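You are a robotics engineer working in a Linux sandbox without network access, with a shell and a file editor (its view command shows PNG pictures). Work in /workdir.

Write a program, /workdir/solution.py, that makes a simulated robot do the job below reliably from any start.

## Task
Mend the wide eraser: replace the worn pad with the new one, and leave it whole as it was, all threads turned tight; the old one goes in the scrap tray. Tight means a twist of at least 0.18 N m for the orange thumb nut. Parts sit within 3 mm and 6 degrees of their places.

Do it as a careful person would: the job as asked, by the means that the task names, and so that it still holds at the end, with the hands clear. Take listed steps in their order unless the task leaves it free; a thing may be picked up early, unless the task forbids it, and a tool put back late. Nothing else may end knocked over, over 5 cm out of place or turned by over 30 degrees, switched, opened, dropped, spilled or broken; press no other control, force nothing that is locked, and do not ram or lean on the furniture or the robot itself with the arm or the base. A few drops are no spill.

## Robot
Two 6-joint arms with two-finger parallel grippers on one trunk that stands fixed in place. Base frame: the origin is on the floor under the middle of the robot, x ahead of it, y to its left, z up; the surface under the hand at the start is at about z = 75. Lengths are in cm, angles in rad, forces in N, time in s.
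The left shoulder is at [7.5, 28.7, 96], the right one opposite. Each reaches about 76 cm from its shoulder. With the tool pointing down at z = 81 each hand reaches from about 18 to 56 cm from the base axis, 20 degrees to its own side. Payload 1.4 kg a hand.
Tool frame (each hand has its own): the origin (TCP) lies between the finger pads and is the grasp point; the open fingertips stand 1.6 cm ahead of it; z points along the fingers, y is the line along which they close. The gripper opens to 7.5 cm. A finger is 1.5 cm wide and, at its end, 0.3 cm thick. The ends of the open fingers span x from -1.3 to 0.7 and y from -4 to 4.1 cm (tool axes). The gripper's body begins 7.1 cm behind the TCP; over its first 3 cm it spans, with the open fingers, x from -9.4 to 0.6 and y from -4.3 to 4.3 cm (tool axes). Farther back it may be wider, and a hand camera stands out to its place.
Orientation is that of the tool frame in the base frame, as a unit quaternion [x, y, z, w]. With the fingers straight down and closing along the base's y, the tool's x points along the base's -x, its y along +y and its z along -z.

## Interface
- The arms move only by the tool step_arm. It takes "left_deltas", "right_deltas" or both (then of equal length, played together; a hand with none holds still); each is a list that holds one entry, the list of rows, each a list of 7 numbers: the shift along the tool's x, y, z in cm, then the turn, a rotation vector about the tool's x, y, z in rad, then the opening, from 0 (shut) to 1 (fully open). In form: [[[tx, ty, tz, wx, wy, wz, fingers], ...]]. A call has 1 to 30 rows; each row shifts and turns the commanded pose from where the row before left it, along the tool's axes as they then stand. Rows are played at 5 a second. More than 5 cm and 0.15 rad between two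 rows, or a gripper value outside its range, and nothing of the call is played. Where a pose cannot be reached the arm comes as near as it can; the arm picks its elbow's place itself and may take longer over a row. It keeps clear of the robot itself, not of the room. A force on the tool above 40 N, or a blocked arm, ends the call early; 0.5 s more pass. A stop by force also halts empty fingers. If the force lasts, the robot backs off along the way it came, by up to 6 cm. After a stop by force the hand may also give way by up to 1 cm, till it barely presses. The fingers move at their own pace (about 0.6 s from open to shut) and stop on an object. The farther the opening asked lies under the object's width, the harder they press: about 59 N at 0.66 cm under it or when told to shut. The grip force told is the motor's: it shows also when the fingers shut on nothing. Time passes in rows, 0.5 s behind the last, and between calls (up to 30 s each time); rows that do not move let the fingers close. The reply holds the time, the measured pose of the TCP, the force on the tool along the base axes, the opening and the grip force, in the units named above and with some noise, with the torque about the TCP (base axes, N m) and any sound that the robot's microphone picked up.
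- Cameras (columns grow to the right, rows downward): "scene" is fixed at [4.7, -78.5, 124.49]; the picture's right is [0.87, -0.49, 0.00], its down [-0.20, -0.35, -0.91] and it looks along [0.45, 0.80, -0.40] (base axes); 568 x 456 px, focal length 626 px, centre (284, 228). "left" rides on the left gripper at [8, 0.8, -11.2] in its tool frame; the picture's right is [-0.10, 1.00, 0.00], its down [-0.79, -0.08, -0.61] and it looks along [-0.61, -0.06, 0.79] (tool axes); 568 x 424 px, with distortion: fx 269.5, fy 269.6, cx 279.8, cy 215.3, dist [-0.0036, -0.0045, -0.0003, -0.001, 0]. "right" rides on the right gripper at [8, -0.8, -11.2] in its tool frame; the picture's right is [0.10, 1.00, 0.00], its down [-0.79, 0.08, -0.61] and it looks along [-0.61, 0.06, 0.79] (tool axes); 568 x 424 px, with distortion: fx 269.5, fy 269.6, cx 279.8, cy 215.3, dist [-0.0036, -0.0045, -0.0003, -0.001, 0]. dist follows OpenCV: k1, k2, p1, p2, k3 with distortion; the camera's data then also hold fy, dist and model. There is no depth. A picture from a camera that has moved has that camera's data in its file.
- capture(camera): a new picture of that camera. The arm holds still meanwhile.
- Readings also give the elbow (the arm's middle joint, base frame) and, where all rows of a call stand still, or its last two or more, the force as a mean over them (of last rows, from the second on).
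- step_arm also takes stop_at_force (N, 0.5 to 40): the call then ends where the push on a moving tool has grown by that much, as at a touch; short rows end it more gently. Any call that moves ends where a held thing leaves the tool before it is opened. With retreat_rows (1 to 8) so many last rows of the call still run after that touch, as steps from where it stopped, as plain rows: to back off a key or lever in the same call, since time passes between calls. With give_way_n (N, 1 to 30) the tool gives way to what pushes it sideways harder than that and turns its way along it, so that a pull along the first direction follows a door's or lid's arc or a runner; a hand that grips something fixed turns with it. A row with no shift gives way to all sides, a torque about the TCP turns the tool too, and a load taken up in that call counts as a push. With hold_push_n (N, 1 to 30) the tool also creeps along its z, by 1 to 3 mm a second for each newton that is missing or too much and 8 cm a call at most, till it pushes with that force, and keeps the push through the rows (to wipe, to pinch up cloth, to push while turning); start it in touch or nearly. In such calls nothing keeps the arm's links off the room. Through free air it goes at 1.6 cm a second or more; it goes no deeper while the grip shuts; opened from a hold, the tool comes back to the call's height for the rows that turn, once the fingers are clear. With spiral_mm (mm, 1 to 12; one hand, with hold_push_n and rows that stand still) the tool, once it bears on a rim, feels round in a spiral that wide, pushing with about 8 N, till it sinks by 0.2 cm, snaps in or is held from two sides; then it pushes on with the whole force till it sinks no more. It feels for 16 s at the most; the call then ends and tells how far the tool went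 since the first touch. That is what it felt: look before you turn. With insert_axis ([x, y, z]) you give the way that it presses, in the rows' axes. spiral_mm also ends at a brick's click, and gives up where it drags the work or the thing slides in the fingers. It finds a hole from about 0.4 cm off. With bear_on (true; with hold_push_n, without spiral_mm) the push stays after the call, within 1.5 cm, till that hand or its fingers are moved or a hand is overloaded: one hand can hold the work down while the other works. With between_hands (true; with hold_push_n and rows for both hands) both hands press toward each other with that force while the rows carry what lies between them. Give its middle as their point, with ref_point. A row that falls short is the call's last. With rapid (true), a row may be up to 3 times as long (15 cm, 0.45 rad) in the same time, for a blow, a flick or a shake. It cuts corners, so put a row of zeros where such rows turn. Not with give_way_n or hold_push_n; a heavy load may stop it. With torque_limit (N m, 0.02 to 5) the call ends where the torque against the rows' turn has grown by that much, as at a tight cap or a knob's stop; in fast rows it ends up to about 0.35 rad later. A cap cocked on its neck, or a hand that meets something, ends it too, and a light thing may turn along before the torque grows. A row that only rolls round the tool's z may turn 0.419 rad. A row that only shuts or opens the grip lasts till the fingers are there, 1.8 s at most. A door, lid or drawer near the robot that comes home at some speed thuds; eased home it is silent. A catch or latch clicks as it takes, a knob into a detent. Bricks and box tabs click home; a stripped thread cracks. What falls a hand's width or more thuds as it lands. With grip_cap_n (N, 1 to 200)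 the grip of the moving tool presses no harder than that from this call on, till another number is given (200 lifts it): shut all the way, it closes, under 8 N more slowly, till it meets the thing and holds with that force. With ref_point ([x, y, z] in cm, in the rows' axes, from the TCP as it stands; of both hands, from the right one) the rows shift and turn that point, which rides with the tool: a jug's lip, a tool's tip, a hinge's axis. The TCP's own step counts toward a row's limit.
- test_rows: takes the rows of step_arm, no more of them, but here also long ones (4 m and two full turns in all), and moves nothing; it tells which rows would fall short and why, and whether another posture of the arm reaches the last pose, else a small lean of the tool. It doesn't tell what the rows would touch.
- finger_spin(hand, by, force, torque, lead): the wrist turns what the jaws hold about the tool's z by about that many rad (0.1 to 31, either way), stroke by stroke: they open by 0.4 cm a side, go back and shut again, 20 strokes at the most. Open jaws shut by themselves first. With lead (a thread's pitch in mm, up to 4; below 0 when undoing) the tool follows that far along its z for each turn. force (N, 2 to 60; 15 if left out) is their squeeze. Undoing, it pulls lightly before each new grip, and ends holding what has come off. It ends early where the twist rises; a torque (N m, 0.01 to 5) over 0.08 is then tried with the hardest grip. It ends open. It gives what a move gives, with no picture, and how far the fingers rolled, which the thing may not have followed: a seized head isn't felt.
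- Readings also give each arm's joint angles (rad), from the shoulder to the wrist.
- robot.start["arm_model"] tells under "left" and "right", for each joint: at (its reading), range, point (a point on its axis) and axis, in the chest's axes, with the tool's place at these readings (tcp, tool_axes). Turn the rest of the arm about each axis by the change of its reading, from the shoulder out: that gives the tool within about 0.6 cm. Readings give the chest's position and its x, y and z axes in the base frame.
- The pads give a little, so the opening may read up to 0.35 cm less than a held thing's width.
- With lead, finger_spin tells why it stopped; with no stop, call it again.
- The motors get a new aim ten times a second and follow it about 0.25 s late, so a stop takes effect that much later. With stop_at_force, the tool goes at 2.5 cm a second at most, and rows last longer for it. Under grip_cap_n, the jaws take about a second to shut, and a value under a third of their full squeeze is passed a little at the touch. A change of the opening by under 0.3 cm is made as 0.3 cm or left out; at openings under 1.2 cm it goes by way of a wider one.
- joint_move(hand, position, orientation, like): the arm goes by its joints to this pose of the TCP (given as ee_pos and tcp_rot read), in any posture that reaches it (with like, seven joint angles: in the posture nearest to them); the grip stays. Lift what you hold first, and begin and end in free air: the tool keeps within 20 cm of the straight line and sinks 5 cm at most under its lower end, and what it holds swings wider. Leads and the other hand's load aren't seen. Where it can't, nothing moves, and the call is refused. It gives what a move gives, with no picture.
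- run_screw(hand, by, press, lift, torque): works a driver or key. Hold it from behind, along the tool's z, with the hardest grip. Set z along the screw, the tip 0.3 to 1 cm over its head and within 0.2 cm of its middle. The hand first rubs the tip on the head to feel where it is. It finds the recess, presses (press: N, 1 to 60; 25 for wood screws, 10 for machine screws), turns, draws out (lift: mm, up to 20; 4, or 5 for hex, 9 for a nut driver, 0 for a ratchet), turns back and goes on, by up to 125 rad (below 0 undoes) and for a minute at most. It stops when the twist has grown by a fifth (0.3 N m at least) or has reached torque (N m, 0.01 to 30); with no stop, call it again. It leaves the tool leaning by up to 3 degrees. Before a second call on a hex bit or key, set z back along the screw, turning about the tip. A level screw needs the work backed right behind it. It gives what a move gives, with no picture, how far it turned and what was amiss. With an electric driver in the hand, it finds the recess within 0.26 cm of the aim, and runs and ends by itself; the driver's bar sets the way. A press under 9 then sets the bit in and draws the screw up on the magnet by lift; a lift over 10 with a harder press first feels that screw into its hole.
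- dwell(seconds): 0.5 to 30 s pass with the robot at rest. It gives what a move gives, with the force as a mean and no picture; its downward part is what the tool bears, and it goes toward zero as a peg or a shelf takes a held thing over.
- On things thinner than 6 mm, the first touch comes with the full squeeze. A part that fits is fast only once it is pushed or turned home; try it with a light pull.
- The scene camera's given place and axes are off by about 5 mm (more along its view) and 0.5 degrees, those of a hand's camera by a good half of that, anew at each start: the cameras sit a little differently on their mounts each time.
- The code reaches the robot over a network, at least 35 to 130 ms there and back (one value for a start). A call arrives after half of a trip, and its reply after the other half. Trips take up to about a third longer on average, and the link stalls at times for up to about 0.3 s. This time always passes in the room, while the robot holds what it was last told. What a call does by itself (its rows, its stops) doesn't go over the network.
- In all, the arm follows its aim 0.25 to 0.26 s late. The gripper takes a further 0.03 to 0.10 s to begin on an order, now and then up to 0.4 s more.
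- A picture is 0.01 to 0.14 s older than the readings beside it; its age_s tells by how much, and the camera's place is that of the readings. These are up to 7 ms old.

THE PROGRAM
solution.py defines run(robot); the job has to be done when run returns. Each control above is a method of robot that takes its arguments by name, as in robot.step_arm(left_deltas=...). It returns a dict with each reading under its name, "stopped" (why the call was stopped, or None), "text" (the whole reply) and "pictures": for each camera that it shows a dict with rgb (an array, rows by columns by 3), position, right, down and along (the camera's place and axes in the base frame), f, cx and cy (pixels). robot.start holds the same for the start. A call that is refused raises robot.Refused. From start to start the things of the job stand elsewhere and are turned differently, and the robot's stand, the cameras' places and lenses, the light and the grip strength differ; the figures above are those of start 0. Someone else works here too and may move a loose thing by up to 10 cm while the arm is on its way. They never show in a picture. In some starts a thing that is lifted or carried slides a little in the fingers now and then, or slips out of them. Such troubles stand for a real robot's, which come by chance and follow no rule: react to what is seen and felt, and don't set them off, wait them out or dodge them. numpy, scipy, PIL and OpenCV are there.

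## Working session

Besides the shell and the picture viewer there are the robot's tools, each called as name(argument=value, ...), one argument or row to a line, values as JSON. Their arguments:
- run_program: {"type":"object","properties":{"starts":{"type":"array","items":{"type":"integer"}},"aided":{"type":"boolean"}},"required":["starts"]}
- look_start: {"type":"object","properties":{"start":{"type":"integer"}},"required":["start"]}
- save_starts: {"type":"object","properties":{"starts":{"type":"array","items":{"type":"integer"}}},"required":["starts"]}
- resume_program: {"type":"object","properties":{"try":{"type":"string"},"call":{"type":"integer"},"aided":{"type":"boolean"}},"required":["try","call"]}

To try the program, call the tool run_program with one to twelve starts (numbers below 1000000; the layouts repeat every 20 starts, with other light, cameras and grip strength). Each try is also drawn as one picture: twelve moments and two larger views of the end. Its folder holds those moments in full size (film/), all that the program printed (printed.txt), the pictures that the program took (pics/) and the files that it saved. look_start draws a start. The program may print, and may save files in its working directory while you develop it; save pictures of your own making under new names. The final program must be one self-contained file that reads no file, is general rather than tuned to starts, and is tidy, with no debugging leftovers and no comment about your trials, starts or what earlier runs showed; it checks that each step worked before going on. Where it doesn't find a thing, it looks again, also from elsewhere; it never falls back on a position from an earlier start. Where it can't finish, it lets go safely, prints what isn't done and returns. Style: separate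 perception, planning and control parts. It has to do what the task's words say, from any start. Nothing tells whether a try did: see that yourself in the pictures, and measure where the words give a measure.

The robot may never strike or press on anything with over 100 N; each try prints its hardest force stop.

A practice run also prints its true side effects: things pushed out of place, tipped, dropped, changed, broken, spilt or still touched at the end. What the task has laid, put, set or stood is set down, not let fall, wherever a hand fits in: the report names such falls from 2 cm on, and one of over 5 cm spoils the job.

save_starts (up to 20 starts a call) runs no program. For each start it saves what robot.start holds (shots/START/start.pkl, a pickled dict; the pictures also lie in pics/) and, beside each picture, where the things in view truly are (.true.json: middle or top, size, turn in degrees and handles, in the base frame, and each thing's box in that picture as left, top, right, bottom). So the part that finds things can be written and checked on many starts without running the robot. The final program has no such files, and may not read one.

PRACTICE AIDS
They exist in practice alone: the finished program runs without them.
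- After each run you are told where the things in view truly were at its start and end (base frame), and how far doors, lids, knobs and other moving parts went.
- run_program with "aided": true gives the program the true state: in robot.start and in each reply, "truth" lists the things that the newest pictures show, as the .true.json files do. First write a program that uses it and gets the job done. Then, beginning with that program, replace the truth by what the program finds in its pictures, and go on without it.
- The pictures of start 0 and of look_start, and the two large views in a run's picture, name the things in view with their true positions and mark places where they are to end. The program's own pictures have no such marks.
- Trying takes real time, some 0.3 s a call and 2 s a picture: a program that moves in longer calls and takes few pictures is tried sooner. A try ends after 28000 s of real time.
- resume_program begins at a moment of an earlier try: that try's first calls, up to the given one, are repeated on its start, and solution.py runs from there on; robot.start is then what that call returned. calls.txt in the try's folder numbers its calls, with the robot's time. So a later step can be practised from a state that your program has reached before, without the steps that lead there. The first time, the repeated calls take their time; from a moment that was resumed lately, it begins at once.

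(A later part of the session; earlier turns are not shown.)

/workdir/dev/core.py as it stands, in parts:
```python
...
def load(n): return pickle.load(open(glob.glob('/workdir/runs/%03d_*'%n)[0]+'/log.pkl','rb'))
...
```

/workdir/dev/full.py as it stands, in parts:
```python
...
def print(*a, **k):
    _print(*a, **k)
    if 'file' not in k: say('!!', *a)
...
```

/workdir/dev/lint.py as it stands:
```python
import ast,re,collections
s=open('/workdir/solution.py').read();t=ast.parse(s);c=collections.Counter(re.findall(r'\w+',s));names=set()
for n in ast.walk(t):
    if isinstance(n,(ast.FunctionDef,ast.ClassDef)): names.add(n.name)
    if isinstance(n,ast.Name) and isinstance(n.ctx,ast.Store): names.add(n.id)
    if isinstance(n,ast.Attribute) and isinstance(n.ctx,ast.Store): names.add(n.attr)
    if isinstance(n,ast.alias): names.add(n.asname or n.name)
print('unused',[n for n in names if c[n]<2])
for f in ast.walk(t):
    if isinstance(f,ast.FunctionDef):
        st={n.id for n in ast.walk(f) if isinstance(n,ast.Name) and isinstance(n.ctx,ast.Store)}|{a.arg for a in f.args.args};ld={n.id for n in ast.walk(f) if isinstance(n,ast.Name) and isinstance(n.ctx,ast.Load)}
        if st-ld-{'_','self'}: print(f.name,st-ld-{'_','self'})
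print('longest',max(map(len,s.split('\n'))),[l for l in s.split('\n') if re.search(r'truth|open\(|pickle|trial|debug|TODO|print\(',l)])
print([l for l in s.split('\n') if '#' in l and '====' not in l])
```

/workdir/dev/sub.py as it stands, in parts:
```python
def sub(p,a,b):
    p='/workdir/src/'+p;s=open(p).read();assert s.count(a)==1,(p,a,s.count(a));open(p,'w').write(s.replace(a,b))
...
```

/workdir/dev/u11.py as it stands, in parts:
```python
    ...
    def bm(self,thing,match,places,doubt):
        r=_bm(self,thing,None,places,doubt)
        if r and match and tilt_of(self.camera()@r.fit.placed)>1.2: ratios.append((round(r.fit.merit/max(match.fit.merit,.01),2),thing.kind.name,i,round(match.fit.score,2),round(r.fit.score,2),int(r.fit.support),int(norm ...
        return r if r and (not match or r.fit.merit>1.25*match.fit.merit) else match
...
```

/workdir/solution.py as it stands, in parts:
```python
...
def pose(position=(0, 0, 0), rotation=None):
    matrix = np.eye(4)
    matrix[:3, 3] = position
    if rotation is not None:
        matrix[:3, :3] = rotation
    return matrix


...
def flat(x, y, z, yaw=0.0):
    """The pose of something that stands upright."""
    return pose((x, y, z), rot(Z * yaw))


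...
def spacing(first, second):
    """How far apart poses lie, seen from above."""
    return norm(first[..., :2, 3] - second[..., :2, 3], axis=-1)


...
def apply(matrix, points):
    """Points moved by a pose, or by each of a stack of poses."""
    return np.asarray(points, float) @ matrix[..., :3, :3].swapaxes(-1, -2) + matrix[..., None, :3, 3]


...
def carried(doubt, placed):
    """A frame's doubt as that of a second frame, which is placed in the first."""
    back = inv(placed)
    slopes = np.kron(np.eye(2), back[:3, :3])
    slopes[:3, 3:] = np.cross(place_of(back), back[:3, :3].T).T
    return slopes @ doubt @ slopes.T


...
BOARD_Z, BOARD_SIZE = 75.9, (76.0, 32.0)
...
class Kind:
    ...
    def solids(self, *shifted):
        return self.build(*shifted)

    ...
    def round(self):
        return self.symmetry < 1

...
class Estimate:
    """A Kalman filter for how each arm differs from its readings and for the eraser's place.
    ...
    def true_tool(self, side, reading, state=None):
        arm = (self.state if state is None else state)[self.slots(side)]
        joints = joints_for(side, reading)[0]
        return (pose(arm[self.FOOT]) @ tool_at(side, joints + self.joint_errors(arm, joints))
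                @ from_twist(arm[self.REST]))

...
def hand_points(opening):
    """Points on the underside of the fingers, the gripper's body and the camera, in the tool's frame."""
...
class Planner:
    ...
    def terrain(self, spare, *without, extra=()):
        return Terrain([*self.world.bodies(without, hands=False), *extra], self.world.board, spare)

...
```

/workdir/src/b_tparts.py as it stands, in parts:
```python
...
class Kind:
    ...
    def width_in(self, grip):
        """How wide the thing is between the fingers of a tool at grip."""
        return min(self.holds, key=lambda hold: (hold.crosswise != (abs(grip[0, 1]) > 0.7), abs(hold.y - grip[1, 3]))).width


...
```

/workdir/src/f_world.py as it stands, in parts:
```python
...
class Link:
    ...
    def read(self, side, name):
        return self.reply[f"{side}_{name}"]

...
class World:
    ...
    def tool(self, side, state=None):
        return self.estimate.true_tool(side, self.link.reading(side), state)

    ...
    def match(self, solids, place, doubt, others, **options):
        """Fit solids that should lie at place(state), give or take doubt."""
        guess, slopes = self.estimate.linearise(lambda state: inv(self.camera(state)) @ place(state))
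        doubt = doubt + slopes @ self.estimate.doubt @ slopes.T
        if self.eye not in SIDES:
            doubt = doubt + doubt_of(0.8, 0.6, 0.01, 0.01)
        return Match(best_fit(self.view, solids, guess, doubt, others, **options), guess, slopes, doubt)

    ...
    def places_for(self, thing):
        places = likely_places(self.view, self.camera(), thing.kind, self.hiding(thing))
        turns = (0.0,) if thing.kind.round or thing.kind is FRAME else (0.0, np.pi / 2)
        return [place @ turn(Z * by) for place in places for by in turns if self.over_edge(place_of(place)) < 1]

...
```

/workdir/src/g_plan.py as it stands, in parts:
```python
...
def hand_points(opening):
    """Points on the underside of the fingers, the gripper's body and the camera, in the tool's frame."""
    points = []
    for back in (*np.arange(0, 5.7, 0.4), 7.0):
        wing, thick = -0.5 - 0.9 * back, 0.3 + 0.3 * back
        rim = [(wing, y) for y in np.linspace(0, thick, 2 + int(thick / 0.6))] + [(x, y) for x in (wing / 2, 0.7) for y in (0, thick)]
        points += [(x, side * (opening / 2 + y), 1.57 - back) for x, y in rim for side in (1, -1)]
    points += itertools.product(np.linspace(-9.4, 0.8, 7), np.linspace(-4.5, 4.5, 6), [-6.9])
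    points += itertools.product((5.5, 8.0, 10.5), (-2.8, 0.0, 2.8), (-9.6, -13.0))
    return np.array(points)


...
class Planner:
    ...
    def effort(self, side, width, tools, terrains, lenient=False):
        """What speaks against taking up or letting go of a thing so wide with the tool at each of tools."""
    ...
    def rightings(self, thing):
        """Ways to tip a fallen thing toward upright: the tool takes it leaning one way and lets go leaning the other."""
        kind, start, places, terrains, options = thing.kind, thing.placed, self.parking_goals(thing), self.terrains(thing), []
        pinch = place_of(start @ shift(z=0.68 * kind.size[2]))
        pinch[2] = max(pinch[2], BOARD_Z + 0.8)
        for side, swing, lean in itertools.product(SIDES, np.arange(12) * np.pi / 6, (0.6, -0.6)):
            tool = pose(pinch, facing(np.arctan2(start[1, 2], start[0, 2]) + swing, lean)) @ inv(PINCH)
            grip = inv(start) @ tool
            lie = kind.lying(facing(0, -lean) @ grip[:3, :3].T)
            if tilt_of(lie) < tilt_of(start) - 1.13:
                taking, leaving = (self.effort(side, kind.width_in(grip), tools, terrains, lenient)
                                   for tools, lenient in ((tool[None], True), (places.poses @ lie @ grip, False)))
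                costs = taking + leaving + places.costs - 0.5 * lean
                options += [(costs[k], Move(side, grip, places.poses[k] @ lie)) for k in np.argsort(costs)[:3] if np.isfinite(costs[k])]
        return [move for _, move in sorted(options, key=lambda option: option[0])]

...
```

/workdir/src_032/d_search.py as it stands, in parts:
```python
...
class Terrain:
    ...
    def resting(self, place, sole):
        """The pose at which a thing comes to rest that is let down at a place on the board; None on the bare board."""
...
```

```bash
cd /workdir/dev; cat > u20.py <<'EOF'
import sys, pickle, glob, numpy as np, importlib.util
np.set_printoptions(precision=2, suppress=True, linewidth=200)
spec = importlib.util.spec_from_file_location('S', '/workdir/solution.py'); S = importlib.util.module_from_spec(spec); sys.modules['S']=S; spec.loader.exec_module(S)
n=-1; snap=None
for f in sorted(glob.glob('/workdir/runs/034_start136/log*.pkl')):
    with open(f,'rb') as h:
        while True:
            try: name,k,q=pickle.load(h)
            except EOFError: break
            if name in ('before','after'):
                snap=q; continue
            if not isinstance(k,dict): continue
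            n+=1
            if q.get('truth'): truth=q['truth']
            if n in (629,630,636,637,646,647,653,657):
                e=S.Estimate(); e.state=snap['x']
                for side in S.SIDES:
                    T=e.true_tool(side,S.pose(q[side+'_ee_pos'],S.Rotation.from_quat(q[side+'_tcp_rot']).as_matrix()))
                    if T[2,3]<90:
                        print(n,name,side,'tcp',T[:3,3],'z',T[:3,2],'x',T[:3,0],'F',q[side+'_wrist_force'],'open',q[side+'_opening'])
                        P=S.apply(T,S.hand_points(round(q[side+'_opening'],1)))
                        o=np.argsort(P[:,2]); 
                        print('   corners',S.apply(T,[(-9.4,4.3,-7.1),(-9.4,-4.3,-7.1),(-9.4,4.3,-10.1),(-9.4,-4.3,-10.1),(10.5,0,-9.6),(10.5,0,-13)]).round(1).tolist())
                if n==629:
                    for t in truth: print('     ',t['name'],t.get('centre'),t.get('size'),t.get('yaw'))
EOF
./py u20.py
```

```text
Traceback (most recent call last):
  File "/workdir/dev/u20.py", line 18, in <module>
    T=e.true_tool(side,S.pose(q[side+'_ee_pos'],S.Rotation.from_quat(q[side+'_tcp_rot']).as_matrix()))
                              ~^^^^^^^^^^^^^^^^
KeyError: 'left_ee_pos'
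```

```bash
cd /workdir/dev; sed -i "s/if n in (629,630,636,637,646,647,653,657):/if n in (629,630,636,637,646,647,653,657) and 'left_ee_pos' in q:/" u20.py; sed -i "s/for f in sorted(glob.glob('\/workdir\/runs\/034_start136\/log\*.pkl')):/for f in sorted(glob.glob('\/workdir\/runs\/034_start136\/log*.pkl')):\n    print(f)/" u20.py;  sed -i "s/                snap=q; continue/                snap=q; n=k; continue/" u20.py; ./py u20.py; ls -la ../runs/034_start136
```

```text
/workdir/runs/034_start136/log0.pkl
/workdir/runs/034_start136/log1.pkl
/workdir/runs/034_start136/log2.pkl
630 step_arm right tcp [23.25 11.63 78.98] z [-0.4   0.4  -0.82] x [-0.61  0.56  0.57] F [-0.3, -0.1, 3.1] open 4.69
   corners [[34.7, 6.7, 79.6], [28.8, 0.4, 79.4], [35.9, 5.4, 82.1], [30.0, -0.8, 81.9], [20.7, 13.6, 92.8], [22.0, 12.2, 95.6]]
637 step_arm left tcp [22.99 11.04 78.96] z [-0.42  0.37 -0.83] x [-0.61  0.56  0.56] F [-0.2, 0.6, 2.8] open 4.69
   corners [[34.6, 6.3, 79.5], [28.8, -0.0, 79.6], [35.9, 5.2, 82.0], [30.1, -1.2, 82.0], [20.6, 13.3, 92.8], [22.0, 12.0, 95.6]]
647 step_arm right tcp [23.03 11.56 79.02] z [-0.41  0.39 -0.82] x [-0.62  0.54  0.57] F [-0.5, 0.2, 1.5] open 4.69
   corners [[34.6, 6.9, 79.6], [28.9, 0.5, 79.4], [35.9, 5.7, 82.1], [30.1, -0.7, 81.9], [20.5, 13.5, 92.9], [21.9, 12.2, 95.7]]
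657 step_arm right tcp [22.82 11.14 77.89] z [-0.42  0.38 -0.82] x [ 0.6  -0.56 -0.57] F [0.3, 1.0, 1.0] open 4.69
   corners [[17.2, 10.5, 89.1], [23.0, 16.8, 89.1], [18.4, 9.4, 91.5], [24.3, 15.7, 91.5], [33.2, 1.6, 79.8], [34.6, 0.3, 82.6]]
total 88264
drwxr-xr-x   4 agent agent     4096 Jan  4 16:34 .
drwxr-xr-x 158 agent agent     4096 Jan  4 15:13 ..
-rw-r--r--   1 agent agent    17613 Jan  1  1970 calls.txt
drwxr-xr-x   2 agent agent     4096 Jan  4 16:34 film
-rw-r--r--   1 agent agent  1016055 Jan  1  1970 film.png
-rw-r--r--   1 agent agent    65696 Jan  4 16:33 log.txt
-rw-r--r--   1 agent agent 30249577 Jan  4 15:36 log0.pkl
-rw-r--r--   1 agent agent 30223438 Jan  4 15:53 log1.pkl
-rw-r--r--   1 agent agent 28619164 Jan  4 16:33 log2.pkl
drwxr-xr-x   2 agent agent    20480 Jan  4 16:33 pics
-rw-r--r--   1 agent agent      237 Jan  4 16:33 printed.txt
-rw-r--r--   1 agent agent   126805 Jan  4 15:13 solution.py
```

```bash
cd /workdir/dev; sed -i "s/if n==629:/if n in (630,657):/" u20.py; ./py u20.py | grep -v corners; grep -n "BOARD_Z\b.*=" ../src/*.py | head -3; ls ../runs/034_start136/pics | sed -n 195,215p
```

```text
/workdir/runs/034_start136/log0.pkl
/workdir/runs/034_start136/log1.pkl
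/workdir/runs/034_start136/log2.pkl
630 step_arm right tcp [23.25 11.63 78.98] z [-0.4   0.4  -0.82] x [-0.61  0.56  0.57] F [-0.3, -0.1, 3.1] open 4.69
      wide eraser body [27.2, 19.8, 78.8] [23.6, 6.0, 5.8] -38.0
      outer felt pad [23.5, 22.6, 79.6] [4.0, 4.8, 3.1] -38.0
      new pad [27.3, 19.8, 79.6] [4.0, 4.8, 3.1] -38.0
      outer felt pad [31.0, 16.9, 79.6] [4.0, 4.8, 3.1] -38.0
      pad frame [27.2, 19.8, 78.9] [23.2, 5.3, 0.8] -37.0
      thick brass washer [19.3, 25.9, 79.7] [2.2, 2.2, 0.8] -65.0
      thick brass washer [35.2, 13.7, 79.7] [2.2, 2.2, 0.8] -38.0
      orange thumb nut [22.1, 11.7, 77.2] [2.6, 2.6, 1.5] -133.0
      orange thumb nut [35.1, 13.6, 80.8] [2.6, 2.6, 1.5] 95.0
      worn pad [38.4, 0.6, 77.8] [4.0, 4.8, 3.1] -46.0
      scrap tray None [14.0, 12.0] 14.0
      mending board [31.2, 10.8, 75.4] [76.0, 32.0, 0.9] -78.0
      scrap tray [38.3, 0.4, 77.4] [15.0, 13.0, 3.0] 14.0
      eraser leaflet [57.9, 23.9, 88.3] [42.0, 19.3, 26.5] -76.0
      small whiteboard [38.6, 67.8, 75.4] [30.0, 21.0, 0.8] -75.0
637 step_arm left tcp [22.99 11.04 78.96] z [-0.42  0.37 -0.83] x [-0.61  0.56  0.56] F [-0.2, 0.6, 2.8] open 4.69
647 step_arm right tcp [23.03 11.56 79.02] z [-0.41  0.39 -0.82] x [-0.62  0.54  0.57] F [-0.5, 0.2, 1.5] open 4.69
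657 step_arm right tcp [22.82 11.14 77.89] z [-0.42  0.38 -0.82] x [ 0.6  -0.56 -0.57] F [0.3, 1.0, 1.0] open 4.69
      wide eraser body [27.2, 19.8, 78.8] [23.6, 6.0, 5.8] -38.0
      outer felt pad [23.5, 22.6, 79.6] [4.0, 4.8, 3.1] -38.0
      new pad [27.3, 19.8, 79.6] [4.0, 4.8, 3.1] -38.0
      outer felt pad [31.0, 16.9, 79.6] [4.0, 4.8, 3.1] -38.0
      pad frame [27.2, 19.8, 78.9] [23.2, 5.3, 0.8] -37.0
      thick brass washer [19.3, 25.9, 79.7] [2.2, 2.2, 0.8] -65.0
      thick brass washer [35.2, 13.7, 79.7] [2.2, 2.2, 0.8] -38.0
      orange thumb nut [22.1, 11.7, 77.2] [2.6, 2.6, 1.5] -133.0
      orange thumb nut [35.1, 13.6, 80.8] [2.6, 2.6, 1.5] 95.0
      worn pad [38.5, 0.6, 77.8] [4.0, 4.8, 3.1] -46.0
      scrap tray None [14.0, 12.0] 14.0
      mending board [31.2, 10.8, 75.4] [76.0, 32.0, 0.9] -78.0
      scrap tray [38.5, 0.4, 77.4] [15.0, 13.0, 3.0] 14.0
      eraser leaflet [57.9, 23.9, 88.3] [42.0, 19.3, 26.5] -76.0
      small whiteboard [38.6, 67.8, 75.4] [30.0, 21.0, 0.8] -75.0
../src/b_tparts.py:7:BOARD_Z, BOARD_SIZE = 75.9, (76.0, 32.0)
../src/d_search.py:9:GRID = np.stack([*np.meshgrid(GRID_X, GRID_Y), np.full((len(GRID_Y), len(GRID_X)), BOARD_Z)], axis=-1)
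../src/g_plan.py:174:            needed = np.maximum(needed, BOARD_Z + 7.0 - apply(line, points)[..., 2].min(axis=1))
314_left.json
314_left.png
319_left.json
319_left.png
323_left.json
323_left.png
326_left.json
326_left.png
328_left.json
328_left.png
330_left.json
330_left.png
332_left.json
332_left.png
335_left.json
335_left.png
339_left.json
339_left.png
341_left.json
341_left.png
344_left.json
```

```bash
cd /workdir/dev; cat > e1.py <<'EOF'
from sub import sub
sub('g_plan.py', '''                taking, leaving = (self.effort(side, kind.width_in(grip), tools, terrains, lenient)
                                   for tools, lenient in ((tool[None], True), (places.poses @ lie @ grip, False)))
                costs = taking + leaving + places.costs - 0.5 * lean
''', '''                width = kind.width_in(grip)
                taking = min(self.effort(side, width, tool[None], terrains, lenient)[0] + 3.0 * lenient for lenient in (False, True))
                costs = taking + self.effort(side, width, places.poses @ lie @ grip, terrains) + places.costs - 0.5 * lean
''')
sub('g_plan.py', 'points += itertools.product(np.linspace(-9.4, 0.8, 7), np.linspace(-4.5, 4.5, 6), [-6.9])',
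    'points += itertools.product(np.linspace(-9.9, 0.8, 7), np.linspace(-4.5, 4.5, 6), [-6.7])')
EOF
./py e1.py; ./py build.py; ./py lint.py; awk 'length>140{print FILENAME": "FNR": "length": "$0}' ../src/*.py; time ./py plan.py 7 16 | tail -40
```

```text
2379 lines
unused []
outline {'eye'}
longest 150 ['def footprint(kind, yaw):', '    shapes = [footprint(kind, yaw) for yaw in yaws]', '        print("Not done: " + "; ".join(step[0] for step in steps) if steps else "The eraser is mended.")', '                print(f"While trying to {name}: {setback}.")']
['# Geometry: poses are 4 x 4 matrices, lengths are in cm and angles in rad', '# Perception: solids, their outlines and what they hide', '# Perception: the things of the job, each with its origin in the middle of its underside', '# Perception: pictures and their colours', "# Perception: fitting a shape's outline to a picture", '# Perception: searching a picture for a thing', '# Perception: where the hands truly are', '# Perception: what is known of the room', '# Planning: room for the hands', '# Planning: which hand does what, and along which way', '# Control: one arm', '# Control: looking for things, taking them up and putting them down', '# Control: turning the nuts', '# The job']
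../src/d_search.py: 155: 142:     poses = [terrain.resting(flat(last[0, 3] + x, last[1, 3] + y, BOARD_Z, yaw), sole) for x, y, yaw in itertools.product(steps, steps, yaws)]
../src/f_world.py: 295: 141:         matches = [self.match(kind.solids(), lambda _, place=place: place, carried(doubt, pose(rotation=place[:3, :3])), others, tries=tries)
../src/f_world.py: 332: 150:                 places = [place for place in self.places_for(other) if spacing(place, placed) < near and spacing(place, other.placed) > plainly_moved]
7 res1 [l 0.00 4.0] nL0.00 wL0.00 [l 0.00 2.5] nR0.00 wL0.00 fR0.17 oR0.17 pL0.17 fR0.17 wL0.00 nR0.00 wL0.00 nL0.00 5s
16 res1 [l -0.33 2.1] nL0.17 wL0.17 [l 0.00 4.0] nL0.00 wL0.00 fL0.00 oL0.00 pL0.00 fL0.00 wL0.00 nL0.00 wL0.17 nL0.17 4s
real	0m9.403s
user	0m9.093s
sys	0m0.194s
```

```bash
cd /workdir/dev; cat u11.py; echo ------; cat u15.py
```

```text
from lg2 import *
# false alarms of the fallen and stray tests on logged runs
for a in sys.argv[1:]:
    n,s=map(int,a.split('_start'));L,S=loadlog(n,s);w=World(Link(Fake(L)));cnt=[0,0,0,0];tt=[];ts=[];ratios=[]
    _bm=World.better_match
    def bm(self,thing,match,places,doubt):
        r=_bm(self,thing,None,places,doubt)
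        if r and match and tilt_of(self.camera()@r.fit.placed)>1.2: ratios.append((round(r.fit.merit/max(match.fit.merit,.01),2),thing.kind.name,i,round(match.fit.score,2),round(r.fit.score,2),int(r.fit.support),int(norm(place_of(r.fit.placed)))))
        return r if r and (not match or r.fit.merit>1.25*match.fit.merit) else match
    w.better_match=lambda *a:bm(w,*a)
    for (tag,i),sn in S.items():
        if tag!='after' or L[i][0]!='capture' or sn[-1]['board'] is None or i<12: continue
        cam,P=picture(L,i);restore(w,sn[-1]);w.develop(cam,P)
        c=w.tool(cam)
        for t in w.things:
            restore(w,sn[-1])
            if t.lies_flat and t.kind.falls and spacing(t.placed,c)<12:
                t0=time.time();r=w.follow(t);tt.append(time.time()-t0);cnt[0]+=r is not None;cnt[1]+=t.fallen_over
        restore(w,sn[-1])
        if c[2,3]<86 and (w.held_by(cam) or spacing(c,w.eraser)>12):
            old=[t.placed for t in w.things];t0=time.time();r=w.notice_strays(Thing(FRAME),c);ts.append(time.time()-t0);cnt[2]+=1;cnt[3]+=r
            for t,o in zip(w.things,old):
                if t.placed is not o: print('  stray',a,i,t.kind.name,place_of(o)[:2],'->',place_of(t.placed)[:2],[(u['name'],u['centre'][:2]) for u in L[i][2]['truth'] if 'centre' in u and norm(u['centre'][:2]-t.placed[:2,3])<2.5])
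    print(a,'follows %d fallen %d | looks %d strays %d'%tuple(cnt),'t %.2f %.2f'%(np.mean(tt),np.mean(ts)),str(sorted(ratios)[::-1][:3]).replace('np.float64','').replace(' ',''),flush=True)
------
from lg2 import *
R=[]
for a in sys.argv[2:]:
    n,s=map(int,a.split('_start'));L,S=loadlog(n,s);w=World(Link(Fake(L)))
    for (tag,i),sn in S.items():
        if tag!='after' or L[i][0]!='capture' or sn[-1]['board'] is None or i<12: continue
        cam,P=picture(L,i);restore(w,sn[-1]);dev=False
        for t in w.things:
            if t.holder=='board' and t.placed[2,3]<76.4 and t.kind.falls and spacing(t.placed,w.tool(cam))<9:
                if not dev: w.develop(cam,P);dev=True
                m=w.best_match(t,[t.placed],ON_BOARD,0)
                if not m or m.fit.score<.35 or m.fit.score>(.9 if t.kind is NUT else .7): continue
                F=w.falls_for(t,m)
                for lo,hi in ((1,2),(3,4)):
                    r=w.better_match(t,None,[f for f in F if lo<tilt_of(f)<hi],JUST_FOUND)
                    R.append((t.kind.name,lo,r.fit.merit/m.fit.merit if r else 0,m.fit.score,m.fit.support,r.fit.score if r else 0,r.fit.support if r else 0,norm(place_of(m.fit.placed)),a,i))
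pickle.dump(R,open(sys.argv[1],'wb'))
```

```bash
cd /workdir/dev; cat > e2.py <<'EOF'
from sub import sub
sub('f_world.py', '''                places = [place for place in self.places_for(other) if spacing(place, placed) < near and spacing(place, other.placed) > plainly_moved]
''', '''                places = [place for place in self.places_for(other)
                          if spacing(place, placed) < near and spacing(place, other.placed) > plainly_moved]
''')
sub('f_world.py', '''        matches = [self.match(kind.solids(), lambda _, place=place: place, carried(doubt, pose(rotation=place[:3, :3])), others, tries=tries)
                   for place in places]
''', '''        matches = [self.match(kind.solids(), lambda _, place=place: place, carried(doubt, pose(rotation=place[:3, :3])),
                              others, tries=tries) for place in places]
''')
sub('d_search.py', '''    poses = [terrain.resting(flat(last[0, 3] + x, last[1, 3] + y, BOARD_Z, yaw), sole) for x, y, yaw in itertools.product(steps, steps, yaws)]
''', '''    poses = [terrain.resting(flat(last[0, 3] + x, last[1, 3] + y, BOARD_Z, yaw), sole)
             for x, y, yaw in itertools.product(steps, steps, yaws)]
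''')
EOF
./py e2.py; ./py build.py; ./py lint.py | head -3; md5sum ../solution.py
python3 - <<'EOF'
s=open('u11.py').read()
s=s.replace("def bm(self,thing,match,places,doubt):","def bm(self,thing,match,places,doubt,lead):").replace("r=_bm(self,thing,None,places,doubt)","r=_bm(self,thing,None,places,doubt,lead)").replace("1.25*match.fit.merit","lead*match.fit.merit")
open('u11.py','w').write(s)
EOF
ls -d ../runs/*/log0.pkl | tail -20; nproc; head -20 lg2.py
```

```text
2381 lines
unused []
outline {'eye'}
longest 140 ['def footprint(kind, yaw):', '    shapes = [footprint(kind, yaw) for yaw in yaws]', '        print("Not done: " + "; ".join(step[0] for step in steps) if steps else "The eraser is mended.")', '                print(f"While trying to {name}: {setback}.")']
e57041bbc9fcec2870568f69186ec89c  ../solution.py
../runs/024_start55/log0.pkl
../runs/026_start103/log0.pkl
../runs/027_start103/log0.pkl
../runs/028_start110/log0.pkl
../runs/028_start111/log0.pkl
../runs/028_start112/log0.pkl
../runs/028_start113/log0.pkl
../runs/028_start114/log0.pkl
../runs/028_start115/log0.pkl
../runs/028_start116/log0.pkl
../runs/028_start117/log0.pkl
../runs/028_start118/log0.pkl
../runs/028_start119/log0.pkl
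../runs/028_start120/log0.pkl
../runs/028_start121/log0.pkl
../runs/031_start136/log0.pkl
../runs/033_start147/log0.pkl
../runs/034_start136/log0.pkl
../runs/034_start143/log0.pkl
../runs/034_start150/log0.pkl
2
from lg import *
def loadlog(n,s):
    L=[];S={}
    for name in sorted(glob.glob('/workdir/runs/%03d_start%d/log*.pkl'%(n,s))):
        f=open(name,'rb')
        while True:
            try: e=pickle.load(f)
            except Exception: break
            if isinstance(e[1],int): S.setdefault((e[0],e[1]),[]).append(e[2])
            else: L.append(e)
    return L,S
def picture(L,i,cam=None):
    P=L[i][2]['pictures'];cam=cam or list(P)[0];return cam,{**P[cam],'rgb':cv2.imdecode(P[cam]['rgb'],1)}
class Fake:
    def __init__(s,L): s.start={**L[0][2],'pictures':{c:picture(L,0,c)[1] for c in L[0][2]['pictures']}}
def restore(w,sn):
    w.estimate.state,w.estimate.doubt,w.estimate.last_seen=sn['x'].copy(),sn['P'].copy(),dict(sn['last'])
    for t,a in zip(w.things,sn['things']): t.put(*a)
    w.board,w.eraser_known,w.tints,w.mounts,w.link.reply=sn['board'],sn['known'],dict(sn['tints']),dict(sn['mounts']),sn['reply']
    return w
```

```bash
cd /workdir/dev; (timeout 500 ./py u11.py 028_start110 028_start112 028_start114 028_start116 > /tmp/a.txt 2>&1 &) ; timeout 500 ./py u11.py 028_start111 028_start113 028_start115 033_start147 > /tmp/b.txt 2>&1; sleep 5; cat /tmp/a.txt /tmp/b.txt | cut -c1-260
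```

```text
028_start110 follows 105 fallen 0 | looks 72 strays 0 t 0.04 0.56 []
028_start112 follows 73 fallen 0 | looks 78 strays 0 t 0.09 0.54 []
028_start114 follows 59 fallen 0 | looks 77 strays 0 t 0.02 0.46 []
028_start116 follows 116 fallen 0 | looks 88 strays 0 t 0.11 0.44 []
028_start111 follows 82 fallen 0 | looks 124 strays 0 t 0.17 0.36 []
028_start113 follows 83 fallen 0 | looks 64 strays 0 t 0.08 0.46 []
028_start115 follows 92 fallen 0 | looks 70 strays 0 t 0.07 0.56 []
033_start147 follows 61 fallen 0 | looks 75 strays 0 t 0.18 0.44 []
```

```bash
cd /workdir; rm -rf src_035; cp -r src src_035; md5sum solution.py; grep -c "development tail" solution.py
```

```text
e57041bbc9fcec2870568f69186ec89c  solution.py
0
```

run_program(
  starts=[152,153,154,155,156,157,158,159,160,161],
)

```text
start 152: the program ran to its end; ended at 924 s after 577 calls; force stops 0; side effects: none; picture: runs/035_start152/film.png
truly, at the start (base frame, cm): wide eraser body middle [45.5, 2.1, 78.8], turned -84.0 degrees; outer felt pad middle [45.0, 6.8, 79.6], turned -84.0 degrees; new pad middle [38.3, 20.7, 77.4], turned 72.0 degrees; outer felt pad middle [46.0, -2.6, 79.6], turned -84.0 degrees; pad frame middle [45.5, 2.1, 78.9], turned -84.0 degrees; thick brass washer middle [44.4, 12.0, 79.7], turned -84.0 degrees; thick brass washer middle [46.6, -7.8, 79.7], turned -84.0 degrees; orange thumb nut middle [44.4, 12.0, 80.8], turned -84.0 degrees; orange thumb nut middle [46.6, -7.8, 80.8], turned -84.0 degrees; worn pad middle [45.5, 2.1, 79.6], turned -84.0 degrees; scrap tray top [49.2, -23.4, 76.3], turned -88.0 degrees; scrap tray middle [49.2, -23.4, 77.4], turned -88.0 degrees; mending board middle [45.2, 3.5, 75.4], turned -88.0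 degrees
truly, at the end (base frame, cm): wide eraser body middle [44.6, 2.4, 78.8], turned -81.0 degrees; outer felt pad middle [43.8, 7.0, 79.6], turned -80.0 degrees; new pad middle [44.6, 2.4, 79.6], turned 100.0 degrees; outer felt pad middle [45.4, -2.2, 79.6], turned -80.0 degrees; pad frame middle [44.6, 2.4, 78.9], turned -80.0 degrees; thick brass washer middle [43.0, 12.2, 79.7], turned -66.0 degrees; thick brass washer middle [46.3, -7.4, 79.7], turned -21.0 degrees; orange thumb nut middle [42.9, 12.2, 80.8], turned -34.0 degrees; orange thumb nut middle [46.2, -7.5, 80.8], turned 10.0 degrees; worn pad middle [49.5, -23.2, 77.8], turned -178.0 degrees; scrap tray top [49.2, -23.4, 76.3], turned -88.0 degrees; scrap tray middle [49.2, -23.4, 77.4], turned -88.0 degrees
The eraser is mended.

start 153: the program ran to its end; ended at 1154 s after 647 calls; force stops 0; side effects: none; picture: runs/035_start153/film.png
truly, at the start (base frame, cm): wide eraser body middle [35.3, 10.1, 78.8], turned -81.0 degrees; outer felt pad middle [34.6, 14.7, 79.6], turned -81.0 degrees; new pad middle [43.9, 9.5, 77.4], turned 74.0 degrees; outer felt pad middle [36.0, 5.5, 79.6], turned -81.0 degrees; pad frame middle [35.3, 10.1, 78.9], turned -81.0 degrees; thick brass washer middle [33.8, 20.0, 79.7], turned -81.0 degrees; thick brass washer middle [36.8, 0.2, 79.7], turned -81.0 degrees; orange thumb nut middle [33.8, 20.0, 80.8], turned -81.0 degrees; orange thumb nut middle [36.8, 0.2, 80.8], turned -81.0 degrees; worn pad middle [35.3, 10.1, 79.6], turned -81.0 degrees; scrap tray top [43.4, -21.8, 76.3], turned -80.0 degrees; mending board middle [35.8, 4.3, 75.4], turned -80.0 degrees; scrap tray middle [43.4, -21.8, 77.4], turned -80.0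 degrees; eraser leaflet middle [63.6, 22.7, 88.3], turned -75.0 degrees
truly, at the end (base frame, cm): wide eraser body middle [35.2, 9.2, 78.8], turned -78.0 degrees; outer felt pad middle [34.2, 13.8, 79.6], turned -78.0 degrees; new pad middle [35.2, 9.2, 79.6], turned -78.0 degrees; outer felt pad middle [36.1, 4.6, 79.6], turned -78.0 degrees; pad frame middle [35.1, 9.2, 78.9], turned -78.0 degrees; thick brass washer middle [33.2, 18.9, 79.7], turned -86.0 degrees; thick brass washer middle [37.2, -0.6, 79.7], turned -78.0 degrees; orange thumb nut middle [33.1, 19.0, 80.8], turned -17.0 degrees; orange thumb nut middle [37.2, -0.6, 80.8], turned -52.0 degrees; worn pad middle [45.0, -21.8, 77.8], turned -170.0 degrees; scrap tray top [43.4, -21.8, 76.3], turned -80.0 degrees; scrap tray middle [43.4, -21.8, 77.4], turned -80.0 degrees; small whiteboard middle [45.9, 62.0, 75.4], turned -77.0 degrees; mending board middle [35.8, 4.3, 75.4], turned -80.0 degrees
While trying to put on the frame: the frame slipped out of the fingers.
While trying to put on the second nut: the nut is not where it was.
The eraser is mended.

start 154: the program ran to its end; ended at 991 s after 618 calls; force stops 0; side effects: none; picture: runs/035_start154/film.png
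truly, at the start (base frame, cm): wide eraser body middle [29.2, 5.9, 78.8], turned -103.0 degrees; outer felt pad middle [30.3, 10.5, 79.6], turned -103.0 degrees; new pad middle [40.6, 24.7, 77.4], turned -81.0 degrees; outer felt pad middle [28.2, 1.3, 79.6], turned -103.0 degrees; pad frame middle [29.2, 5.9, 78.9], turned -103.0 degrees; thick brass washer middle [31.5, 15.6, 79.7], turned -103.0 degrees; thick brass washer middle [26.9, -3.8, 79.7], turned -103.0 degrees; orange thumb nut middle [31.5, 15.6, 80.8], turned -103.0 degrees; orange thumb nut middle [26.9, -3.8, 80.8], turned -103.0 degrees; worn pad middle [29.2, 5.9, 79.6], turned -103.0 degrees; scrap tray top [31.9, -23.2, 76.3], turned -99.0 degrees; scrap tray middle [31.9, -23.2, 77.4], turned -99.0 degrees; mending board middle [33.0, 3.9, 75.4], turned -99.0 degrees; eraser leaflet middle [64.5, 10.3, 88.3], turned -104.0 degrees; folded paper middle [68.1, -20.9, 75.1], its own corners [[62.4, -16.4, 75.0], [61.4, -23.4, 75.2], [73.6, -25.6, 75.2], [74.7, -18.0, 75.0]], 39% lying open
truly, at the end (base frame, cm): wide eraser body middle [28.9, 5.6, 78.8], turned -99.0 degrees; outer felt pad middle [29.5, 10.3, 79.6], turned -99.0 degrees; new pad middle [28.8, 5.6, 79.6], turned -99.0 degrees; outer felt pad middle [28.1, 1.0, 79.6], turned -99.0 degrees; pad frame middle [28.9, 5.7, 78.9], turned -99.0 degrees; thick brass washer middle [30.4, 15.5, 79.7], turned -114.0 degrees; thick brass washer middle [27.3, -4.2, 79.7], turned -98.0 degrees; orange thumb nut middle [30.4, 15.5, 80.8], turned -34.0 degrees; orange thumb nut middle [27.3, -4.2, 80.8], turned -21.0 degrees; worn pad middle [32.1, -23.1, 77.8], turned -159.0 degrees; scrap tray top [31.9, -23.2, 76.3], turned -99.0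 degrees; scrap tray middle [31.9, -23.2, 77.4], turned -99.0 degrees; mending board middle [33.0, 3.9, 75.4], turned -99.0 degrees
The eraser is mended.

start 155: the program ran to its end; ended at 1020 s after 622 calls; force stops 0; side effects: none; picture: runs/035_start155/film.png
truly, at the start (base frame, cm): wide eraser body middle [40.3, -6.2, 78.8], turned -36.0 degrees; outer felt pad middle [36.5, -3.4, 79.6], turned -36.0 degrees; new pad middle [40.2, 13.0, 77.4], turned -88.0 degrees; outer felt pad middle [44.1, -9.0, 79.6], turned -36.0 degrees; pad frame middle [40.3, -6.2, 78.9], turned -36.0 degrees; thick brass washer middle [32.2, -0.3, 79.7], turned -36.0 degrees; thick brass washer middle [48.3, -12.2, 79.7], turned -36.0 degrees; orange thumb nut middle [32.2, -0.3, 80.8], turned -36.0 degrees; orange thumb nut middle [48.3, -12.2, 80.8], turned -36.0 degrees; worn pad middle [40.3, -6.2, 79.6], turned -36.0 degrees; scrap tray top [47.6, -25.9, 76.3], turned -77.0 degrees; mending board middle [38.7, -0.2, 75.4], turned -77.0 degrees; scrap tray middle [47.6, -25.9, 77.4], turned -77.0 degrees
truly, at the end (base frame, cm): wide eraser body middle [38.9, -7.5, 78.8], turned -39.0 degrees; outer felt pad middle [35.3, -4.5, 79.6], turned -39.0 degrees; new pad middle [38.9, -7.5, 79.6], turned -39.0 degrees; outer felt pad middle [42.6, -10.5, 79.6], turned -39.0 degrees; pad frame middle [39.0, -7.5, 78.9], turned -39.0 degrees; thick brass washer middle [31.2, -1.2, 79.7], turned -30.0 degrees; thick brass washer middle [46.7, -13.8, 79.7], turned -54.0 degrees; orange thumb nut middle [31.2, -1.2, 80.8], turned 34.0 degrees; orange thumb nut middle [46.6, -13.8, 80.8], turned 126.0 degrees; worn pad middle [48.0, -25.7,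 77.8], turned -167.0 degrees; scrap tray top [47.6, -25.9, 76.3], turned -77.0 degrees; scrap tray middle [47.6, -25.9, 77.4], turned -77.0 degrees; small whiteboard middle [47.7, 57.8, 75.4], turned -75.0 degrees
While trying to take off the frame: the frame slipped out of the fingers.
The eraser is mended.

start 156: the program ran to its end; ended at 982 s after 632 calls; force stops 0; side effects: none; picture: runs/035_start156/film.png
truly, at the start (base frame, cm): wide eraser body middle [27.9, 20.2, 78.8], turned -39.0 degrees; outer felt pad middle [24.3, 23.1, 79.6], turned -39.0 degrees; new pad middle [32.5, 41.1, 77.4], turned 69.0 degrees; outer felt pad middle [31.6, 17.2, 79.6], turned -39.0 degrees; pad frame middle [27.9, 20.2, 78.9], turned -39.0 degrees; thick brass washer middle [20.1, 26.5, 79.7], turned -39.0 degrees; thick brass washer middle [35.7, 13.9, 79.7], turned -39.0 degrees; orange thumb nut middle [20.1, 26.5, 80.8], turned -39.0 degrees; orange thumb nut middle [35.7, 13.9, 80.8], turned -39.0 degrees; worn pad middle [27.9, 20.2, 79.6], turned -39.0 degrees; scrap tray top [38.8, 1.0, 76.3], turned 13.0 degrees; scrap tray middle [38.8, 1.0, 77.4], turned 13.0 degrees; mending board middle [31.2, 10.8, 75.4], turned -78.0 degrees; eraser leaflet middle [57.9, 23.9, 88.3], turned -76.0 degrees
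truly, at the end (base frame, cm): wide eraser body middle [26.9, 18.5, 78.8], turned -44.0 degrees; outer felt pad middle [23.5, 21.8, 79.6], turned -44.0 degrees; new pad middle [26.9, 18.5, 79.6], turned -44.0 degrees; outer felt pad middle [30.2, 15.3, 79.6], turned -44.0 degrees; pad frame middle [26.9, 18.5, 78.9], turned -44.0 degrees; thick brass washer middle [19.6, 25.4, 79.7], turned -58.0 degrees; thick brass washer middle [34.1, 11.6, 79.7], turned -104.0 degrees; orange thumb nut middle [19.7, 25.4, 80.8], turned 64.0 degrees; orange thumb nut middle [34.1, 11.6, 80.8], turned 32.0 degrees; worn pad middle [38.9, 1.0, 77.8], turned -47.0 degrees; scrap tray top [38.8, 1.0, 76.3], turned 13.0 degrees; mending board middle [31.2, 10.8, 75.4], turned -78.0 degrees; small whiteboard middle [38.6, 67.8, 75.4], turned -75.0 degrees; eraser leaflet middle [57.9, 23.9, 88.3], turned -76.0 degrees
The eraser is mended.

start 157: the program ran to its end; ended at 930 s after 597 calls; force stops 0; side effects: none; picture: runs/035_start157/film.png
truly, at the start (base frame, cm): wide eraser body middle [39.9, 11.5, 78.8], turned -46.0 degrees; outer felt pad middle [36.6, 14.9, 79.6], turned -46.0 degrees; new pad middle [36.3, 29.7, 77.4], turned 123.0 degrees; outer felt pad middle [43.1, 8.1, 79.6], turned -46.0 degrees; pad frame middle [39.9, 11.5, 78.9], turned -46.0 degrees; thick brass washer middle [32.9, 18.7, 79.7], turned -46.0 degrees; thick brass washer middle [46.8, 4.3, 79.7], turned -46.0 degrees; orange thumb nut middle [32.9, 18.7, 80.8], turned -46.0 degrees; orange thumb nut middle [46.8, 4.3, 80.8], turned -46.0 degrees; worn pad middle [39.9, 11.5, 79.6], turned -46.0 degrees; scrap tray top [50.2, -14.2, 76.3], turned -75.0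 degrees; mending board middle [40.5, 11.2, 75.4], turned -75.0 degrees; scrap tray middle [50.2, -14.2, 77.4], turned -75.0 degrees; eraser leaflet middle [67.4, 33.1, 88.3], turned -83.0 degrees
truly, at the end (base frame, cm): wide eraser body middle [39.1, 11.3, 78.8], turned -45.0 degrees; outer felt pad middle [35.8, 14.6, 79.6], turned -45.0 degrees; new pad middle [39.1, 11.3, 79.6], turned 135.0 degrees; outer felt pad middle [42.5, 8.0, 79.6], turned -45.0 degrees; pad frame middle [39.2, 11.3, 78.9], turned -45.0 degrees; thick brass washer middle [32.0, 18.4, 79.7], turned -43.0 degrees; thick brass washer middle [46.3, 4.3, 79.7], turned -56.0 degrees; orange thumb nut middle [32.0, 18.3, 80.8], turned 53.0 degrees; orange thumb nut middle [46.2, 4.2, 80.8], turned 26.0 degrees; worn pad middle [50.3, -14.0, 77.8], turned 15.0 degrees; scrap tray top [50.2, -14.2, 76.3], turned -75.0 degrees; mending board middle [40.5, 11.2, 75.4], turned -75.0 degrees; scrap tray middle [50.2, -14.2, 77.4], turned -75.0 degrees; small whiteboard middle [45.7, 68.3, 75.4], turned -72.0 degrees
The eraser is mended.

start 158: the program ran to its end; ended at 1078 s after 642 calls; force stops 0; side effects: none; picture: runs/035_start158/film.png
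truly, at the start (base frame, cm): wide eraser body middle [40.9, 6.3, 78.8], turned -66.0 degrees; outer felt pad middle [39.0, 10.6, 79.6], turned -66.0 degrees; new pad middle [48.5, 24.1, 77.4], turned 138.0 degrees; outer felt pad middle [42.8, 2.0, 79.6], turned -66.0 degrees; pad frame middle [40.9, 6.3, 78.9], turned -66.0 degrees; thick brass washer middle [36.9, 15.5, 79.7], turned -66.0 degrees; thick brass washer middle [44.9, -2.8, 79.7], turned -66.0 degrees; orange thumb nut middle [36.9, 15.5, 80.8], turned -66.0 degrees; orange thumb nut middle [44.9, -2.8, 80.8], turned -66.0 degrees; worn pad middle [40.9, 6.3, 79.6], turned -66.0 degrees; scrap tray top [46.5, -14.6, 76.3], turned -79.0 degrees; mending board middle [38.5, 11.3, 75.4], turned -79.0 degrees; scrap tray middle [46.5, -14.6, 77.4], turned -79.0 degrees; eraser leaflet middle [67.8, 26.4, 88.3], turned -67.0 degrees
truly, at the end (base frame, cm): wide eraser body middle [39.7, 5.6, 78.8], turned -67.0 degrees; outer felt pad middle [37.8, 9.9, 79.6], turned -67.0 degrees; new pad middle [39.7, 5.6, 79.6], turned 113.0 degrees; outer felt pad middle [41.5, 1.2, 79.6], turned -67.0 degrees; pad frame middle [39.7, 5.6, 78.9], turned -67.0 degrees; thick brass washer middle [35.8, 14.8, 79.7], turned -71.0 degrees; thick brass washer middle [43.7, -3.6, 79.7], turned -67.0 degrees; orange thumb nut middle [35.7, 14.8, 80.8], turned -10.0 degrees; orange thumb nut middle [43.6, -3.7, 80.8], turned 23.0 degrees; worn pad middle [46.6, -14.6, 77.8], turned 11.0 degrees; scrap tray top [46.5, -14.6, 76.3], turned -79.0 degrees; mending board middle [38.5, 11.3, 75.4], turned -79.0 degrees; scrap tray middle [46.5, -14.6, 77.4], turned -79.0 degrees
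While trying to seat the new pad: a thing lies elsewhere than was planned for.
The eraser is mended.

start 159: the program ran to its end; ended at 908 s after 575 calls; force stops 0; side effects: none; picture: runs/035_start159/film.png
truly, at the start (base frame, cm): wide eraser body middle [44.6, 14.1, 78.8], turned -103.0 degrees; outer felt pad middle [45.7, 18.7, 79.6], turned -103.0 degrees; new pad middle [29.5, 26.4, 77.4], turned -142.0 degrees; outer felt pad middle [43.5, 9.6, 79.6], turned -103.0 degrees; pad frame middle [44.6, 14.1, 78.9], turned -103.0 degrees; thick brass washer middle [46.9, 23.9, 79.7], turned -103.0 degrees; thick brass washer middle [42.3, 4.4, 79.7], turned -103.0 degrees; orange thumb nut middle [46.9, 23.9, 80.8], turned -103.0 degrees; orange thumb nut middle [42.3, 4.4, 80.8], turned -103.0 degrees; worn pad middle [44.6, 14.1, 79.6], turned -103.0 degrees; scrap tray top [48.6, -8.4, 76.3], turned 168.0 degrees; mending board middle [41.5, 6.5, 75.4], turned -79.0 degrees; scrap tray middle [48.6, -8.4, 77.4], turned 168.0 degrees; eraser leaflet middle [67.9, 23.2, 88.3], turned -79.0 degrees
truly, at the end (base frame, cm): wide eraser body middle [43.9, 14.3, 78.8], turned -102.0 degrees; outer felt pad middle [44.9, 18.9, 79.6], turned -102.0 degrees; new pad middle [43.8, 14.3, 79.6], turned -102.0 degrees; outer felt pad middle [42.8, 9.7, 79.6], turned -102.0 degrees; pad frame middle [43.9, 14.3, 78.9], turned -102.0 degrees; thick brass washer middle [45.9, 24.0, 79.7], turned -146.0 degrees; thick brass washer middle [41.8, 4.5, 79.7], turned -101.0 degrees; orange thumb nut middle [46.0, 24.0, 80.8], turned -33.0 degrees; orange thumb nut middle [41.8, 4.5, 80.8], turned -5.0 degrees; worn pad middle [48.9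, -8.6, 77.8], turned -41.0 degrees; scrap tray top [48.6, -8.5, 76.3], turned 169.0 degrees; mending board middle [41.5, 6.5, 75.4], turned -79.0 degrees
The eraser is mended.

start 160: the program ran to its end; ended at 1002 s after 616 calls; force stops 0; side effects: none; picture: runs/035_start160/film.png
truly, at the start (base frame, cm): wide eraser body middle [48.4, -2.6, 78.8], turned -91.0 degrees; outer felt pad middle [48.5, 2.1, 79.6], turned -91.0 degrees; new pad middle [39.1, 27.4, 77.4], turned 36.0 degrees; outer felt pad middle [48.3, -7.3, 79.6], turned -91.0 degrees; pad frame middle [48.4, -2.6, 78.9], turned -91.0 degrees; thick brass washer middle [48.5, 7.4, 79.7], turned -91.0 degrees; thick brass washer middle [48.3, -12.6, 79.7], turned -91.0 degrees; orange thumb nut middle [48.5, 7.4, 80.8], turned -91.0 degrees; orange thumb nut middle [48.3, -12.6, 80.8], turned -91.0 degrees; worn pad middle [48.4, -2.6, 79.6], turned -91.0 degrees; scrap tray top [44.2, -29.8, 76.3], turned -85.0 degrees; mending board middle [39.0, -3.2, 75.4], turned -85.0 degrees; scrap tray middle [44.2, -29.8, 77.4], turned -85.0 degrees; eraser leaflet middle [66.3, 18.4, 88.3], turned -85.0 degrees
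truly, at the end (base frame, cm): wide eraser body middle [48.1, -3.0, 78.8], turned -88.0 degrees; outer felt pad middle [47.9, 1.6, 79.6], turned -88.0 degrees; new pad middle [48.1, -3.0, 79.6], turned -88.0 degrees; outer felt pad middle [48.2, -7.7, 79.6], turned -88.0 degrees; pad frame middle [48.0, -3.1, 78.9], turned -88.0 degrees; thick brass washer middle [47.7, 6.9, 79.7], turned 47.0 degrees; thick brass washer middle [48.4, -13.0, 79.7], turned -102.0 degrees; orange thumb nut middle [47.7, 7.0, 80.8], turned -14.0 degrees; orange thumb nut middle [48.5, -13.0, 80.8], turned 4.0 degrees; worn pad middle [44.3, -29.7, 77.8], turned -175.0 degrees; scrap tray top [44.2, -29.8, 76.3], turned -85.0 degrees; scrap tray middle [44.2, -29.8, 77.4], turned -85.0 degrees
The eraser is mended.

start 161: the program ran to its end; ended at 966 s after 625 calls; force stops 0; side effects: none; picture: runs/035_start161/film.png
truly, at the start (base frame, cm): wide eraser body middle [28.6, -10.1, 78.8], turned -102.0 degrees; outer felt pad middle [29.6, -5.5, 79.6], turned -102.0 degrees; new pad middle [37.0, 8.2, 77.4], turned 112.0 degrees; outer felt pad middle [27.7, -14.7, 79.6], turned -102.0 degrees; pad frame middle [28.6, -10.1, 78.9], turned -102.0 degrees; thick brass washer middle [30.7, -0.3, 79.7], turned -102.0 degrees; thick brass washer middle [26.6, -19.9, 79.7], turned -102.0 degrees; orange thumb nut middle [30.7, -0.3, 80.8], turned -102.0 degrees; orange thumb nut middle [26.6, -19.9, 80.8], turned -102.0 degrees; worn pad middle [28.6, -10.1, 79.6], turned -102.0 degrees; scrap tray top [26.5, -37.0, 76.3], turned -132.0 degrees; scrap tray middle [26.5, -37.0, 77.4], turned -132.0 degrees; mending board middle [28.4, -17.1, 75.4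], turned -125.0 degrees; eraser leaflet middle [63.8, -26.6, 88.3], turned -141.0 degrees; folded paper middle [49.9, -55.2, 75.1], its own corners [[47.0, -48.5, 75.0], [42.8, -54.3, 75.2], [52.6, -61.9, 75.2], [57.1, -55.6, 75.0]], 39% lying open
truly, at the end (base frame, cm): wide eraser body middle [27.5, -10.8, 78.8], turned -116.0 degrees; outer felt pad middle [29.6, -6.6, 79.6], turned -116.0 degrees; new pad middle [27.5, -10.8, 79.6], turned 64.0 degrees; outer felt pad middle [25.4, -15.0, 79.6], turned -116.0 degrees; pad frame middle [27.5, -10.8, 78.9], turned -116.0 degrees; thick brass washer middle [31.8, -1.8, 79.7], turned -101.0 degrees; thick brass washer middle [23.1, -19.8, 79.7], turned -86.0 degrees; orange thumb nut middle [31.9, -1.8, 80.8], turned -38.0 degrees; orange thumb nut middle [23.1, -19.8, 80.8], turned -29.0 degrees; worn pad middle [26.7, -37.0, 77.8], turned 168.0 degrees; scrap tray top [26.5, -37.0, 76.3], turned -132.0 degrees; scrap tray middle [26.5, -37.0, 77.4], turned -132.0 degrees; mending board middle [28.4, -17.1, 75.4], turned -125.0 degrees; folded paper middle [49.9, -55.2, 75.1], its own corners [[47.0, -48.5, 75.0], [42.8, -54.3, 75.2], [52.6, -61.9, 75.2], [57.1, -55.6, 75.0]], 39% lying open
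The eraser is mended.
```

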